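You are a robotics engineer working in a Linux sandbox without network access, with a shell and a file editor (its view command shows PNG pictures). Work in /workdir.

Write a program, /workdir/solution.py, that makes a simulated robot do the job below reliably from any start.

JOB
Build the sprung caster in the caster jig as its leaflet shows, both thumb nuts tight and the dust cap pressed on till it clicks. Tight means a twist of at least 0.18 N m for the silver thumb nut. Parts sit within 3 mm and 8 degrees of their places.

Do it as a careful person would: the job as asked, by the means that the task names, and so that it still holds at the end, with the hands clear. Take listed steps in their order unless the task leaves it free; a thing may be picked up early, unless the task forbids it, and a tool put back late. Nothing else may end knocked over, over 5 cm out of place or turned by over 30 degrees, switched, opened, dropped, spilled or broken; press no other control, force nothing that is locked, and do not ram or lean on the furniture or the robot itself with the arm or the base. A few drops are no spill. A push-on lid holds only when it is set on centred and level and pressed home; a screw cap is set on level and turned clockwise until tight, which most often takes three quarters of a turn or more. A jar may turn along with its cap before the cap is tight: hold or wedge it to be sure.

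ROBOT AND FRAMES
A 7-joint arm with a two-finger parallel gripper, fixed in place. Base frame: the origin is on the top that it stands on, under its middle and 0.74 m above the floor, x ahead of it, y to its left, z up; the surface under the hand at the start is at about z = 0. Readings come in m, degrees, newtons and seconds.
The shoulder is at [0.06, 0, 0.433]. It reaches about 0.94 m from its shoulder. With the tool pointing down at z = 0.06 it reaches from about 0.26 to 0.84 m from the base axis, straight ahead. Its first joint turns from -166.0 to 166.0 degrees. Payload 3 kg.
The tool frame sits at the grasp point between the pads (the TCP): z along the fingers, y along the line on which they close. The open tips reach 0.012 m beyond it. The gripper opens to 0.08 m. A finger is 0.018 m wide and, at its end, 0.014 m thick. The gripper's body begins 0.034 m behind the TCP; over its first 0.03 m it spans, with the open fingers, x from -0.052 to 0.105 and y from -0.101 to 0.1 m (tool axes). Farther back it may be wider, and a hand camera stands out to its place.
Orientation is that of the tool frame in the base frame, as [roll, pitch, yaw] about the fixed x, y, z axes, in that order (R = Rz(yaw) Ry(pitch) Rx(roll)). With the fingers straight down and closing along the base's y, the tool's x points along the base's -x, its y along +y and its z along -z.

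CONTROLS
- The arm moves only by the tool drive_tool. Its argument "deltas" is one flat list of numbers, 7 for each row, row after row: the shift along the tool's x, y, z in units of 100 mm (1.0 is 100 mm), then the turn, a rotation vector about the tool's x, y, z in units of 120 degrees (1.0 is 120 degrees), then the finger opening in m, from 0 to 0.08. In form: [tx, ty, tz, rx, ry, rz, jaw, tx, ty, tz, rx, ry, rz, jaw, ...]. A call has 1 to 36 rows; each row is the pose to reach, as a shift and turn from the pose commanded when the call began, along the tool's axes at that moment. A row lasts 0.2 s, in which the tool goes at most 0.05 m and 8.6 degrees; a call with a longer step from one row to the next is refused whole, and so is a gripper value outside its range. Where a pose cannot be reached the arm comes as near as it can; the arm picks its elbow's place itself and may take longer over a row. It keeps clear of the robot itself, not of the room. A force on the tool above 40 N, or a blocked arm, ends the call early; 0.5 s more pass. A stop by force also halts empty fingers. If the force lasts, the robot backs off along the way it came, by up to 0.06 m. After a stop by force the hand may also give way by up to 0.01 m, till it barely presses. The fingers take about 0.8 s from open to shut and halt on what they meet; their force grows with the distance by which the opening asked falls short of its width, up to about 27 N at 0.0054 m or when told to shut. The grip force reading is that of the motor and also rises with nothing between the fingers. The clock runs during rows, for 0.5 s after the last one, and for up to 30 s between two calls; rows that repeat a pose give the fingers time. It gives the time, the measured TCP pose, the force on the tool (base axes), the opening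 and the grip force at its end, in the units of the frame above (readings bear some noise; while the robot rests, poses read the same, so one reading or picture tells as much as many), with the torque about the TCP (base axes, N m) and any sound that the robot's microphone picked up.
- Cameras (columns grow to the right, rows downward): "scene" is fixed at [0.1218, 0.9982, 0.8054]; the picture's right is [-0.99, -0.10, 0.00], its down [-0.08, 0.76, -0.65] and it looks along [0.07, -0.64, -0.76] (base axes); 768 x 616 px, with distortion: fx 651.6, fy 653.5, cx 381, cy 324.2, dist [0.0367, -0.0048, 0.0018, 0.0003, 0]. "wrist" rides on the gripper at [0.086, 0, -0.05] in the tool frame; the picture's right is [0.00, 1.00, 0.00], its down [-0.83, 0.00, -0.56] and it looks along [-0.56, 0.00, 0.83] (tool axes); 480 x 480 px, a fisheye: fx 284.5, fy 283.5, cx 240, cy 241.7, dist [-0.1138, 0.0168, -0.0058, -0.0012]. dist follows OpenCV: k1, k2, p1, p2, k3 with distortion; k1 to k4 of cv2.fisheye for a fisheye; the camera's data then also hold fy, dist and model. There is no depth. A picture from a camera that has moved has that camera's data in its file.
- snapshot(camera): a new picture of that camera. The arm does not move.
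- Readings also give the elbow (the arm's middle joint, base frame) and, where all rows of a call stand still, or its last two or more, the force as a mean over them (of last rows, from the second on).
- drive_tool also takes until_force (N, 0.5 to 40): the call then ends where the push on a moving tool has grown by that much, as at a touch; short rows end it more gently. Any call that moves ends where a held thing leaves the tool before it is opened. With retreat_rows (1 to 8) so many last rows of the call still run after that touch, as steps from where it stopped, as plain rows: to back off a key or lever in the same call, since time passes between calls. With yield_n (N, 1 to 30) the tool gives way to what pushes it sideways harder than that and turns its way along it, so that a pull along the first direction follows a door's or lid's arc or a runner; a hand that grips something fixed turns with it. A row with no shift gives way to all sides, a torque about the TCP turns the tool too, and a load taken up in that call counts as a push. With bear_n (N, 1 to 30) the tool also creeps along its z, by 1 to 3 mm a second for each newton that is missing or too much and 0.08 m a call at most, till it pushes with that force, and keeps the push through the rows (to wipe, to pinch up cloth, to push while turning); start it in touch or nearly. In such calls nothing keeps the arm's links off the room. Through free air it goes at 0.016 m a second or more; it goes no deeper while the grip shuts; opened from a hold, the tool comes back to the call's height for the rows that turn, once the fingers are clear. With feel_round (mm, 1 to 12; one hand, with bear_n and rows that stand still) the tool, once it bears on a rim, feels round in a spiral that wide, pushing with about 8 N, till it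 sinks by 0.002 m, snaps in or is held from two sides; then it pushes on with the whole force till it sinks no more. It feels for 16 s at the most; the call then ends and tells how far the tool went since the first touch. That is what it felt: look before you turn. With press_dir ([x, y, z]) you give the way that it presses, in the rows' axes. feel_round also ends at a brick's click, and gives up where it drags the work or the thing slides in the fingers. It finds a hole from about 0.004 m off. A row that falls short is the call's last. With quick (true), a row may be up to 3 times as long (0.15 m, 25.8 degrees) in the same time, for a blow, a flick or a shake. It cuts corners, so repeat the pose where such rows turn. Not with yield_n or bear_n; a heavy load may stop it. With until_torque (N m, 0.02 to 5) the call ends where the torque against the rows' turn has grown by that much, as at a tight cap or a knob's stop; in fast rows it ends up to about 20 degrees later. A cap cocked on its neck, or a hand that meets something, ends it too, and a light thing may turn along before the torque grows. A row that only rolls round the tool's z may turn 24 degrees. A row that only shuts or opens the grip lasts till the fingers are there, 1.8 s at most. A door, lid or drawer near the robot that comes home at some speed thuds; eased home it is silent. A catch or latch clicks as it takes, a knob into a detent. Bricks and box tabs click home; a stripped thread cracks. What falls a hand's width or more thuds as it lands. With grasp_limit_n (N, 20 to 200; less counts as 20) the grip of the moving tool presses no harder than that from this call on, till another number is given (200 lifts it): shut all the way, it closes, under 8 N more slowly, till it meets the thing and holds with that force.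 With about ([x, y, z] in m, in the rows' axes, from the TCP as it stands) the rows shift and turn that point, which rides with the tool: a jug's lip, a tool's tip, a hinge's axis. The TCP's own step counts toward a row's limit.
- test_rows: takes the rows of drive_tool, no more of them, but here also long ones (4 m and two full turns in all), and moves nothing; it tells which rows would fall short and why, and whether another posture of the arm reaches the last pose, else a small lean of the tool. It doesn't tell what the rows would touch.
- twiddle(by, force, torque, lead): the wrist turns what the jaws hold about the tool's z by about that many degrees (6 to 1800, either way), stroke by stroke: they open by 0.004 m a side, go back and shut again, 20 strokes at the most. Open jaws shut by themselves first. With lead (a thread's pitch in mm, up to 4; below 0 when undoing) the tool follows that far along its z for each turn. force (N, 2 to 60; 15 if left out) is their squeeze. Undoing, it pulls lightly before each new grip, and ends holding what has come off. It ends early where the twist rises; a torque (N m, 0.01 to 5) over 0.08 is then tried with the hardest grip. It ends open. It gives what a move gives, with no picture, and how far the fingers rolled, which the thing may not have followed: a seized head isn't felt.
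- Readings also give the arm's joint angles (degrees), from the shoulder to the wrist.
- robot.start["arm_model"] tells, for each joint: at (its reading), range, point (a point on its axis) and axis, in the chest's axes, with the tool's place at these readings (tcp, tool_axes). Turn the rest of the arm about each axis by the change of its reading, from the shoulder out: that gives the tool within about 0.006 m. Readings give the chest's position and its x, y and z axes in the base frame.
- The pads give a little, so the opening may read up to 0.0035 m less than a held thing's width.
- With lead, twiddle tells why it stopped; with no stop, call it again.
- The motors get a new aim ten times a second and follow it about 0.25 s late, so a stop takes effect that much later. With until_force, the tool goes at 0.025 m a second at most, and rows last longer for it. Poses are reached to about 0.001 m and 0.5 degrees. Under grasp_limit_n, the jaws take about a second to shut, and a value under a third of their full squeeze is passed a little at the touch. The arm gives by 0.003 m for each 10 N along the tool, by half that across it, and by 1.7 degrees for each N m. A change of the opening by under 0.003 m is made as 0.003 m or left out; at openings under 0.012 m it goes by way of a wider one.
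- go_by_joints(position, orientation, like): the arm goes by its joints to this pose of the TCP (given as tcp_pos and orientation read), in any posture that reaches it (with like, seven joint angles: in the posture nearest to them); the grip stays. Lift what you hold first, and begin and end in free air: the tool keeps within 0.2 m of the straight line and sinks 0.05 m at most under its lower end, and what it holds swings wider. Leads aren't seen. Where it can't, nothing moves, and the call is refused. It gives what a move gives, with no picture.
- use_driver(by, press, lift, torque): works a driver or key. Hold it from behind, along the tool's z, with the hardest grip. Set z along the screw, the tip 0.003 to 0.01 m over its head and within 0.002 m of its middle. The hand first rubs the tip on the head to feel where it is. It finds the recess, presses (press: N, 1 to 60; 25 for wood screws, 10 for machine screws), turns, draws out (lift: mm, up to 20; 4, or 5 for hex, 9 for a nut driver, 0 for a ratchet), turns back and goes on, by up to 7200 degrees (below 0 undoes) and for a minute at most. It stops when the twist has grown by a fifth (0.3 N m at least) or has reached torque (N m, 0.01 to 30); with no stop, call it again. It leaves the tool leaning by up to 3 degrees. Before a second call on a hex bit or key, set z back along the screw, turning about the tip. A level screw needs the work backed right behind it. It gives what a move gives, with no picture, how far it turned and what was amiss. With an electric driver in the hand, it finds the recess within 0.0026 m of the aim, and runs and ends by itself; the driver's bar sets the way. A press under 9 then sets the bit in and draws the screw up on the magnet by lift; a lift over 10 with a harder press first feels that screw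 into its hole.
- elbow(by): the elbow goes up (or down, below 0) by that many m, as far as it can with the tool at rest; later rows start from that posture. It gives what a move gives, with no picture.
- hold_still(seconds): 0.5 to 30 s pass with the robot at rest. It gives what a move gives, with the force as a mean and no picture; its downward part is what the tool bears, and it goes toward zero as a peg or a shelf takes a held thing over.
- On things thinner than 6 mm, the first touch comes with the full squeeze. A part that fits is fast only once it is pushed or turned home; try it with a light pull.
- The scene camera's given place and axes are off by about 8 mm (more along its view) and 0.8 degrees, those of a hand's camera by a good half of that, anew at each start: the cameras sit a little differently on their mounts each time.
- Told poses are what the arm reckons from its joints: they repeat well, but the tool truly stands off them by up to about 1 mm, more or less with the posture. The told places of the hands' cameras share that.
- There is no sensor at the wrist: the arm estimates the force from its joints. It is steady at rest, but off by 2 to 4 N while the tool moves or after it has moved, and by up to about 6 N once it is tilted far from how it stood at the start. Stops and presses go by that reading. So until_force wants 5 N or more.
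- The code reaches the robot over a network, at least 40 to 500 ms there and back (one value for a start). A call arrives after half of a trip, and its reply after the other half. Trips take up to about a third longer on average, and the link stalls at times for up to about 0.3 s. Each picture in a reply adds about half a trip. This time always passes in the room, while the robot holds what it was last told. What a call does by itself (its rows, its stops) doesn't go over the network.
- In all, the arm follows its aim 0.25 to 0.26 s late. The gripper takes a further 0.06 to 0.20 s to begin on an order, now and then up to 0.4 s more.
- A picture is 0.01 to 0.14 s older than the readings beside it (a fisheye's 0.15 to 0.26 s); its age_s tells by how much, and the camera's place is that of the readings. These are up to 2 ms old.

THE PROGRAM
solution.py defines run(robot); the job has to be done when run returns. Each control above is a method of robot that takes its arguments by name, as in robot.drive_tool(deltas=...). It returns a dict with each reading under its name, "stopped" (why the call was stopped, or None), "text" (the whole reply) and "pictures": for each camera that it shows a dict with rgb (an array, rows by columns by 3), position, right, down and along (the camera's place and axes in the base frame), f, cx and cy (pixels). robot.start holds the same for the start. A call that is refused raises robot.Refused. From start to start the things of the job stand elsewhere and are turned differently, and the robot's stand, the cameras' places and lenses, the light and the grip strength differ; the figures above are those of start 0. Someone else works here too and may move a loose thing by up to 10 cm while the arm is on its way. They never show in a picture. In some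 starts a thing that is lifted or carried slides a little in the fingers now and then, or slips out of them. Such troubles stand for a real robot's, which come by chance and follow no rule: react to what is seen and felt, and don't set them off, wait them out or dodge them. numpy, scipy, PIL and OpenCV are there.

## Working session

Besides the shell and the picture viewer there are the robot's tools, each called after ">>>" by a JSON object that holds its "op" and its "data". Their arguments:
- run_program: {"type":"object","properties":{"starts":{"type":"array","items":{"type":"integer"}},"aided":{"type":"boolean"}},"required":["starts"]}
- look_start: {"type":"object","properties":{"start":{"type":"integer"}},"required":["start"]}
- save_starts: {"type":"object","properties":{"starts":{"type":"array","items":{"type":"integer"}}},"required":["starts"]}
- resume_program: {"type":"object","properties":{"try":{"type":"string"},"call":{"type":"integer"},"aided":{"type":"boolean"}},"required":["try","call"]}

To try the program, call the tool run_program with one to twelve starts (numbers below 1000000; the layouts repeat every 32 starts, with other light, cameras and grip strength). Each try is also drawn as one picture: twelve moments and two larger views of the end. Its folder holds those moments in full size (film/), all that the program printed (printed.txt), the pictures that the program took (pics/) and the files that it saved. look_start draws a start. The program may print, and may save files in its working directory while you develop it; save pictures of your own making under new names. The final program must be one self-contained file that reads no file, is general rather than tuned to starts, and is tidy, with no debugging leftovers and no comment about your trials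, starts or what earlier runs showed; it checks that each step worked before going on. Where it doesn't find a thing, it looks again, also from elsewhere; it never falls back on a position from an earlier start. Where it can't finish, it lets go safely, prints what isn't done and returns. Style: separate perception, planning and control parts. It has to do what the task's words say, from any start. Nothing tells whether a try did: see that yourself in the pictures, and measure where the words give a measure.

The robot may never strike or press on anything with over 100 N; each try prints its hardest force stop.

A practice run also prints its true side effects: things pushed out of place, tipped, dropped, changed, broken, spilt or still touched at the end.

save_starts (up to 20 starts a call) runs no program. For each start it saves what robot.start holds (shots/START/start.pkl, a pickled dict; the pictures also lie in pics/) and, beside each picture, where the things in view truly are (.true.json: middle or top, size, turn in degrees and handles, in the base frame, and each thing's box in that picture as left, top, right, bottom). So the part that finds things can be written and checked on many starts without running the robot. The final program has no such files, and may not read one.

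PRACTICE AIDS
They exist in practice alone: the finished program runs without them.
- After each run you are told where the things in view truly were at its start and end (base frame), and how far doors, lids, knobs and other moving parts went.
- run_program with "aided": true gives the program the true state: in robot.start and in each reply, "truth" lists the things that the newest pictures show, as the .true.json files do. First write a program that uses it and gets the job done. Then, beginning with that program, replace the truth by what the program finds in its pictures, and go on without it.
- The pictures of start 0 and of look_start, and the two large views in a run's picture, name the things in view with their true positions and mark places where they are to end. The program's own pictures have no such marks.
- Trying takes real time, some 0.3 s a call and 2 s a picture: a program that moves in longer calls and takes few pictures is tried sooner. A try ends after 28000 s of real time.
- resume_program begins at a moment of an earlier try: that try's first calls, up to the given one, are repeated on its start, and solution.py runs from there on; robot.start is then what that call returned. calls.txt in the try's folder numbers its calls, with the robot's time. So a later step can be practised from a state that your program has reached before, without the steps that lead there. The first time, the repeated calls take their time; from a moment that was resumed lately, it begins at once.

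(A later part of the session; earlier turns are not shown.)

```bash
cd /workdir; W=260 dev/lg 032_start10 '===== axle nut' 60 | cut -c1-260; cat dev/harness.py
```

```text
[338 t524] ===== axle nut
[344 t532] inspect nut v341,344 d[0.2 -0.4 0.3] r[3.9 -0.5 -0.4] at [252.9 119.1 6.7] tilt 4 steady False s0.62 TRUE[-0.9 -0.1 1.3] (13s)
[351 t552] inspect nut v347,351 d[0.7 -0.7 0.5] r[-3.9 -4.8 121.5] at [253.6 118.4 7.2] tilt 3 steady False s0.59 TRUE[-1.6 0.6 0.8] (28s)
[354 t559] track nut v347,351,354 True d[-0.1 0.4 0.] r[1.4 -0.3 0.1] s0.57 TRUE[-1.5 0.2 0.8] 
[357 t562] track nut v347,351,354,357 True d[-0.2 -0.1 -0.4] r[-0. 0.8 0.1] s0.60 TRUE[-1.4 0.3 1.2] 
[359 t564] track_in_hand v359 d[0.2 -0.5 -0.] r[0. 0. 0.1] s0.64 TRUE[-1. 0.9 1.2] 
[359 t564] grasp nut True style (0, 20, 7) w25.2 twist -51 lean 17 (19s)
[364 t570] track_in_hand v364 d[0.1 -0.4 1.1] r[0. -0. 0.] s0.79 TRUE[-1.1 1. 1.9] tilt 2 
[369 t579] park done (19s)
[376 t587] inspect nut v372,376 d[-0.8 -0.1 0.2] r[0.5 4.3 -98.1] at [356.8 269.8 6.6] tilt 4 steady False s0.61 TRUE[-0.8 0.2 1.4] (14s)
[379 t591] track nut v372,376,379 True d[0.2 -0.2 0.1] r[-1.7 -1.2 -0.1] s0.74 TRUE[-1. 0.4 1.2] 
[382 t595] track nut v372,376,379,382 True d[0. -0. -0.1] r[-0.8 -0.5 -0.2] s0.71 TRUE[-1.1 0.5 1.3] 
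[384 t597] track_in_hand v384 d[0.1 -0. -0.] r[0. 0. 0.] s0.72 TRUE[-1.3 0.4 1.3] 
[384 t597] grasp nut True style (0, 0, 5) w24.7 twist 81 lean 2 (15s)
[389 t604] track_in_hand v389 d[-0. -0.6 -0.7] r[-0. -0.8 0.] s0.64 TRUE[-0.6 1.2 0.9] 
[389 t604] track_assembly v389 d[-0.1 0.2 -0.] r[0. 0. 0.1] s0.56 
[392 t609] push axle nut True gap 7.6 short 0 twist 24 F[-3. -1.8 5.4] (20s)
[393 t660] act twiddle 720.0 None z101.1 j7 -17 (265s)
[394 t711] act twiddle 720.0 None z98.2 j7 -16 (304s)
[395 t770] act twiddle 711.0 the twist at the wrist rose to the torque asked for z97.5 j7 -20 (355s)
[398 t778] _twist 0.45 False turned 22 (49s)
[399 t780] drive stopped in row 5: the torque grew by the amount asked; the commanded p F[0.6 0.8 -0.9] w24.7 {'until_torque': 0.25}  (15s)
[399 t780] _twist 0.25 True turned 4 (15s)
[403 t784] gap_in_seat axle nut v403 gap 1.1 d[0.4 -1.4 1.1] r[0.1 -0. 0.1] s0.66 TRUE[0.3 1.3 -0.4] 
[403 t784] ===== pivot nut
[409 t791] inspect nut v406,409 d[-0. -0.5 0.7] r[0.5 -3.3 -0.1] at [717.8 161.8 6.9] tilt 4 steady False s0.6 TRUE[-1.8 1.2 1.1] (12s)
[412 t798] track nut v406,409,412 True d[-0.2 -0.1 0.1] r[-0.2 1.2 0.4] s0.60 TRUE[-1.6 1.3 1.] 
[415 t802] track nut v406,409,412,415 True d[-0.1 0.2 -0.1] r[1.2 0.7 0.8] s0.60 TRUE[-1.5 1.1 1.1] 
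[417 t804] track_in_hand v417 d[-0. -0.9 -0.] r[0.1 -0. -0.] s0.63 TRUE[-1.6 1.6 1.1] 
[417 t804] grasp nut True style (0, 0, 7) w25.2 twist -7 lean 3 (16s)
[422 t810] track_in_hand v422 d[0. -0. 0.1] r[0. -0.3 -0.] s0.62 TRUE[-0.9 1.1 0.9] tilt 2 
[422 t810] track_assembly v422 d[0.3 -1.2 -0.1] r[-0. 0.1 -0.9] s0.62 
[425 t816] push pivot nut True gap 6.7 short 0 twist 28 F[-1. 2.3 2.1] (22s)
[426 t856] act twiddle 720.0 None z103.1 j7 113 (242s)
[427 t916] act twiddle 720.0 None z99.4 j7 -17 (313s)
[428 t966] act twiddle 720.0 None z96.8 j7 -16 (272s)
[429 t979] act twiddle 22.0 the twist at the wrist rose to the torque asked for z96.7 j7 7 (57s)
[432 t988] _twist 0.45 False turned 20 (37s)
[433 t990] drive stopped in row 8: the torque grew by the amount asked; the commanded p F[-0.9 -1.7 -1.6] w24.7 {'until_torque': 0.25}  (14s)
[433 t990] _twist 0.25 True turned 10 (14s)
[437 t994] gap_in_seat pivot nut v437 gap -1.2 d[0.1 0.7 -1.2] r[-0.1 -0. 0.] s0.72 TRUE[-0.8 2. 1.2] 
[437 t994] ===== barrel
[440 t998] track barrel v440 True d[1.6 -1.5 -0.2] r[-0. 0. 0.1] s0.47 TRUE[-6.5 5.8 0.6] tilt 90 
[440 t998] inspect barrel v440 d[1.6 -1.5 -0.2] r[-0. 0. 0.1] at [469.5 -84.8 25.4] tilt 90 steady True s0.44 TRUE[-6.5 5.8 0.6] tilt 90 
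[443 t1003] track barrel v440,443 False d[0. 0. 0.] r[0. 0. 0.] s0.08 TRUE[-6.5 5.8 0.6] tilt 90 
[443 t1003] grasp !! the barrel is not where it was
[449 t1009] inspect barrel None d[0. 0. 0.] r[0. 0. 0.] at [469.5 -84.8 25.4] tilt 90 steady False sNone TRUE[-6.5 5.8 0.6] tilt 90 (9s)
[475 t1052] take_stock v452,456,459,463,467,471,475 leaflet [697.8 -109.8 131.6]; wide board [638. 335.8 11.5] TRUE[-2. 0.2 0.5]; narrow board [371.8 -86.6 11.5] 
[478 t1062] track barrel v478 True d[-0.2 -0.2 0.1] r[0.1 -0.1 1.] s0.66 TRUE[-0.9 2.2 0.3] tilt 90 
[478 t1062] inspect barrel v478 d[-0.2 -0.2 0.1] r[0.1 -0.1 1.] at [463.9 -81.2 25.7] tilt 90 steady True s0.65 TRUE[-0.9 2.2 0.3] tilt 90 (10s)
[481 t1065] track barrel v478,481 True d[-0.2 -0.1 0.1] r[-0.5 0.3 -0.7] s0.69 TRUE[-0.7 2.2 0.2] tilt 90 
[484 t1069] track barrel v478,481,484 True d[-0.2 -0.2 0.3] r[-0.5 0.3 0.1] s0.64 TRUE[-0.5 2.5 -0.1] tilt 90 
[486 t1071] track_in_hand v486 d[0.1 -0.7 0.] r[-0. 0.1 0.3] s0.64 TRUE[-0.3 2.1 -0.1] tilt 90 
[486 t1071] grasp barrel True style (0, 80, 3) w31.2 twist 69 lean 10 (13s)
[491 t1076] track_in_hand v491 d[0. -0.4 0.1] r[-0. -1. -0.2] s0.53 TRUE[0. 1.5 -0.3] tilt 91 
[491 t1076] track_assembly v491 d[-1.4 0.8 -0.] r[-0. 0. 0.8] s0.68 
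[495 t1088] push barrel True gap -1.5 short 0 twist 34 F[-4. -6.4 0.4] (50s)
[499 t1092] gap_in_seat barrel v499 gap -0.4 d[0.7 -0.1 0.2] r[0.1 0. 0.1] s0.61 TRUE[0.6 2.8 0.3] tilt 90 
[499 t1092] ===== dust cap
[502 t1095] track cap v502 True d[0.2 -0.1 0.1] r[-0. 0. 0.] s0.79 TRUE[-0.7 1. 0.3] tilt 90 
from devlib import *
import os
class Counted:
    def __init__(s,robot,n=0):
        s._r=robot; s.n=n; s.start=robot.start; s.Refused=robot.Refused; s.truth={}; s.verbose=False; s._see(robot.start)
    def _see(s,r):
        if r.get('truth'): s.last_truth=r['truth']
    def __getattr__(s,name):
        if name.startswith('_') or name=='last_truth': raise AttributeError(name)
        f=getattr(s._r,name)
        def g(**k):
            s.n+=1; r=f(**k); s._see(r)
            if s.verbose and name not in('snapshot','test_rows'):
                t=r['text'].split('\n'); t=[l for l in t if not l.startswith(('tcp_pos','orientation','joint','elbow','chest','wrist_force','moment','gripper_','clock','truth'))]
                print(f"  [{s.n}] {name} F={np.round(r['wrist_force'],1)} w={r['gripper_width']*1000:.1f} {' | '.join(t)[:260]}")
            return r
        return g
def checkpoint(obj,rig,tag):
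    robot=rig.arm.robot; rig.arm.robot=None
    try: pickle.dump((robot.n,obj),open(f'ck_{tag}.pkl','wb'))
    finally: rig.arm.robot=robot
    print('checkpoint',tag,'call',robot.n)
def p6(P): return f"{np.round(P[:3,3]*1000,2)} {np.round(rotation_vector(P),2)}"
```

```bash
cd /workdir; grep -h -E "twiddle|_twist|crack" runs/032_*/log.txt runs/031_*/log.txt 2>/dev/null | cut -c1-130 | head -70; ls runs | tail -22 | tr '\n' ' '
```

```text
[393 t660] act twiddle 720.0 None z101.1 j7 -17  (265s)
[394 t711] act twiddle 720.0 None z98.2 j7 -16  (304s)
[395 t770] act twiddle 711.0 the twist at the wrist rose to the torque asked for z97.5 j7 -20  (355s)
[398 t778] _twist 0.45 False turned 22 (49s)
[399 t780] _twist 0.25 True turned 4 (15s)
[426 t856] act twiddle 720.0 None z103.1 j7 113  (242s)
[427 t916] act twiddle 720.0 None z99.4 j7 -17  (313s)
[428 t966] act twiddle 720.0 None z96.8 j7 -16  (272s)
[429 t979] act twiddle 22.0 the twist at the wrist rose to the torque asked for z96.7 j7 7  (57s)
[432 t988] _twist 0.45 False turned 20 (37s)
[433 t990] _twist 0.25 True turned 10 (14s)
[334 t607] act twiddle 720.0 None z103.6 j7 -16  (276s)
[335 t658] act twiddle 720.0 None z101.6 j7 -17  (289s)
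[336 t723] act twiddle 710.0 the twist at the wrist rose to the torque asked for z99.2 j7 -19  (396s)
[339 t731] _twist 0.45 False turned 22 (49s)
[340 t733] _twist 0.25 True turned 4 (18s)
[373 t827] act twiddle 720.0 None z102.0 j7 112  (251s)
[374 t888] act twiddle 720.0 None z99.1 j7 -19  (323s)
[375 t938] act twiddle 720.0 None z97.1 j7 -17  (292s)
[376 t951] act twiddle 18.0 the twist at the wrist rose to the torque asked for z96.8 j7 -3  (54s)
[379 t958] _twist 0.45 False turned 21 (36s)
[380 t962] _twist 0.25 False turned 14 (23s)
[381 t1019] act twiddle 720.0 None z97.6 j7 34  (224s)
[382 t1083] act twiddle 683.0 the twist at the wrist rose to the torque asked for z96.9 j7 7  (258s)
[385 t1091] _twist 0.45 False turned 21 (34s)
[386 t1094] _twist 0.25 False turned 15 (23s)
[387 t1135] act twiddle 369.0 the twist at the wrist rose to the torque asked for z97.6 j7 8  (162s)
[390 t1143] _twist 0.45 False turned 21 (38s)
[391 t1145] _twist 0.25 True turned 3 (12s)
026_start99 027_start109 028_start109 029_start109 030_start10 030_start39 030_start44 031_start10 031_start39 032_start10 032_start37 032_start39 032_start44 032_start45 032_start48 032_start57 032_start60 033_start60 034_start49 035_start49 036_start49 037_start49 
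```

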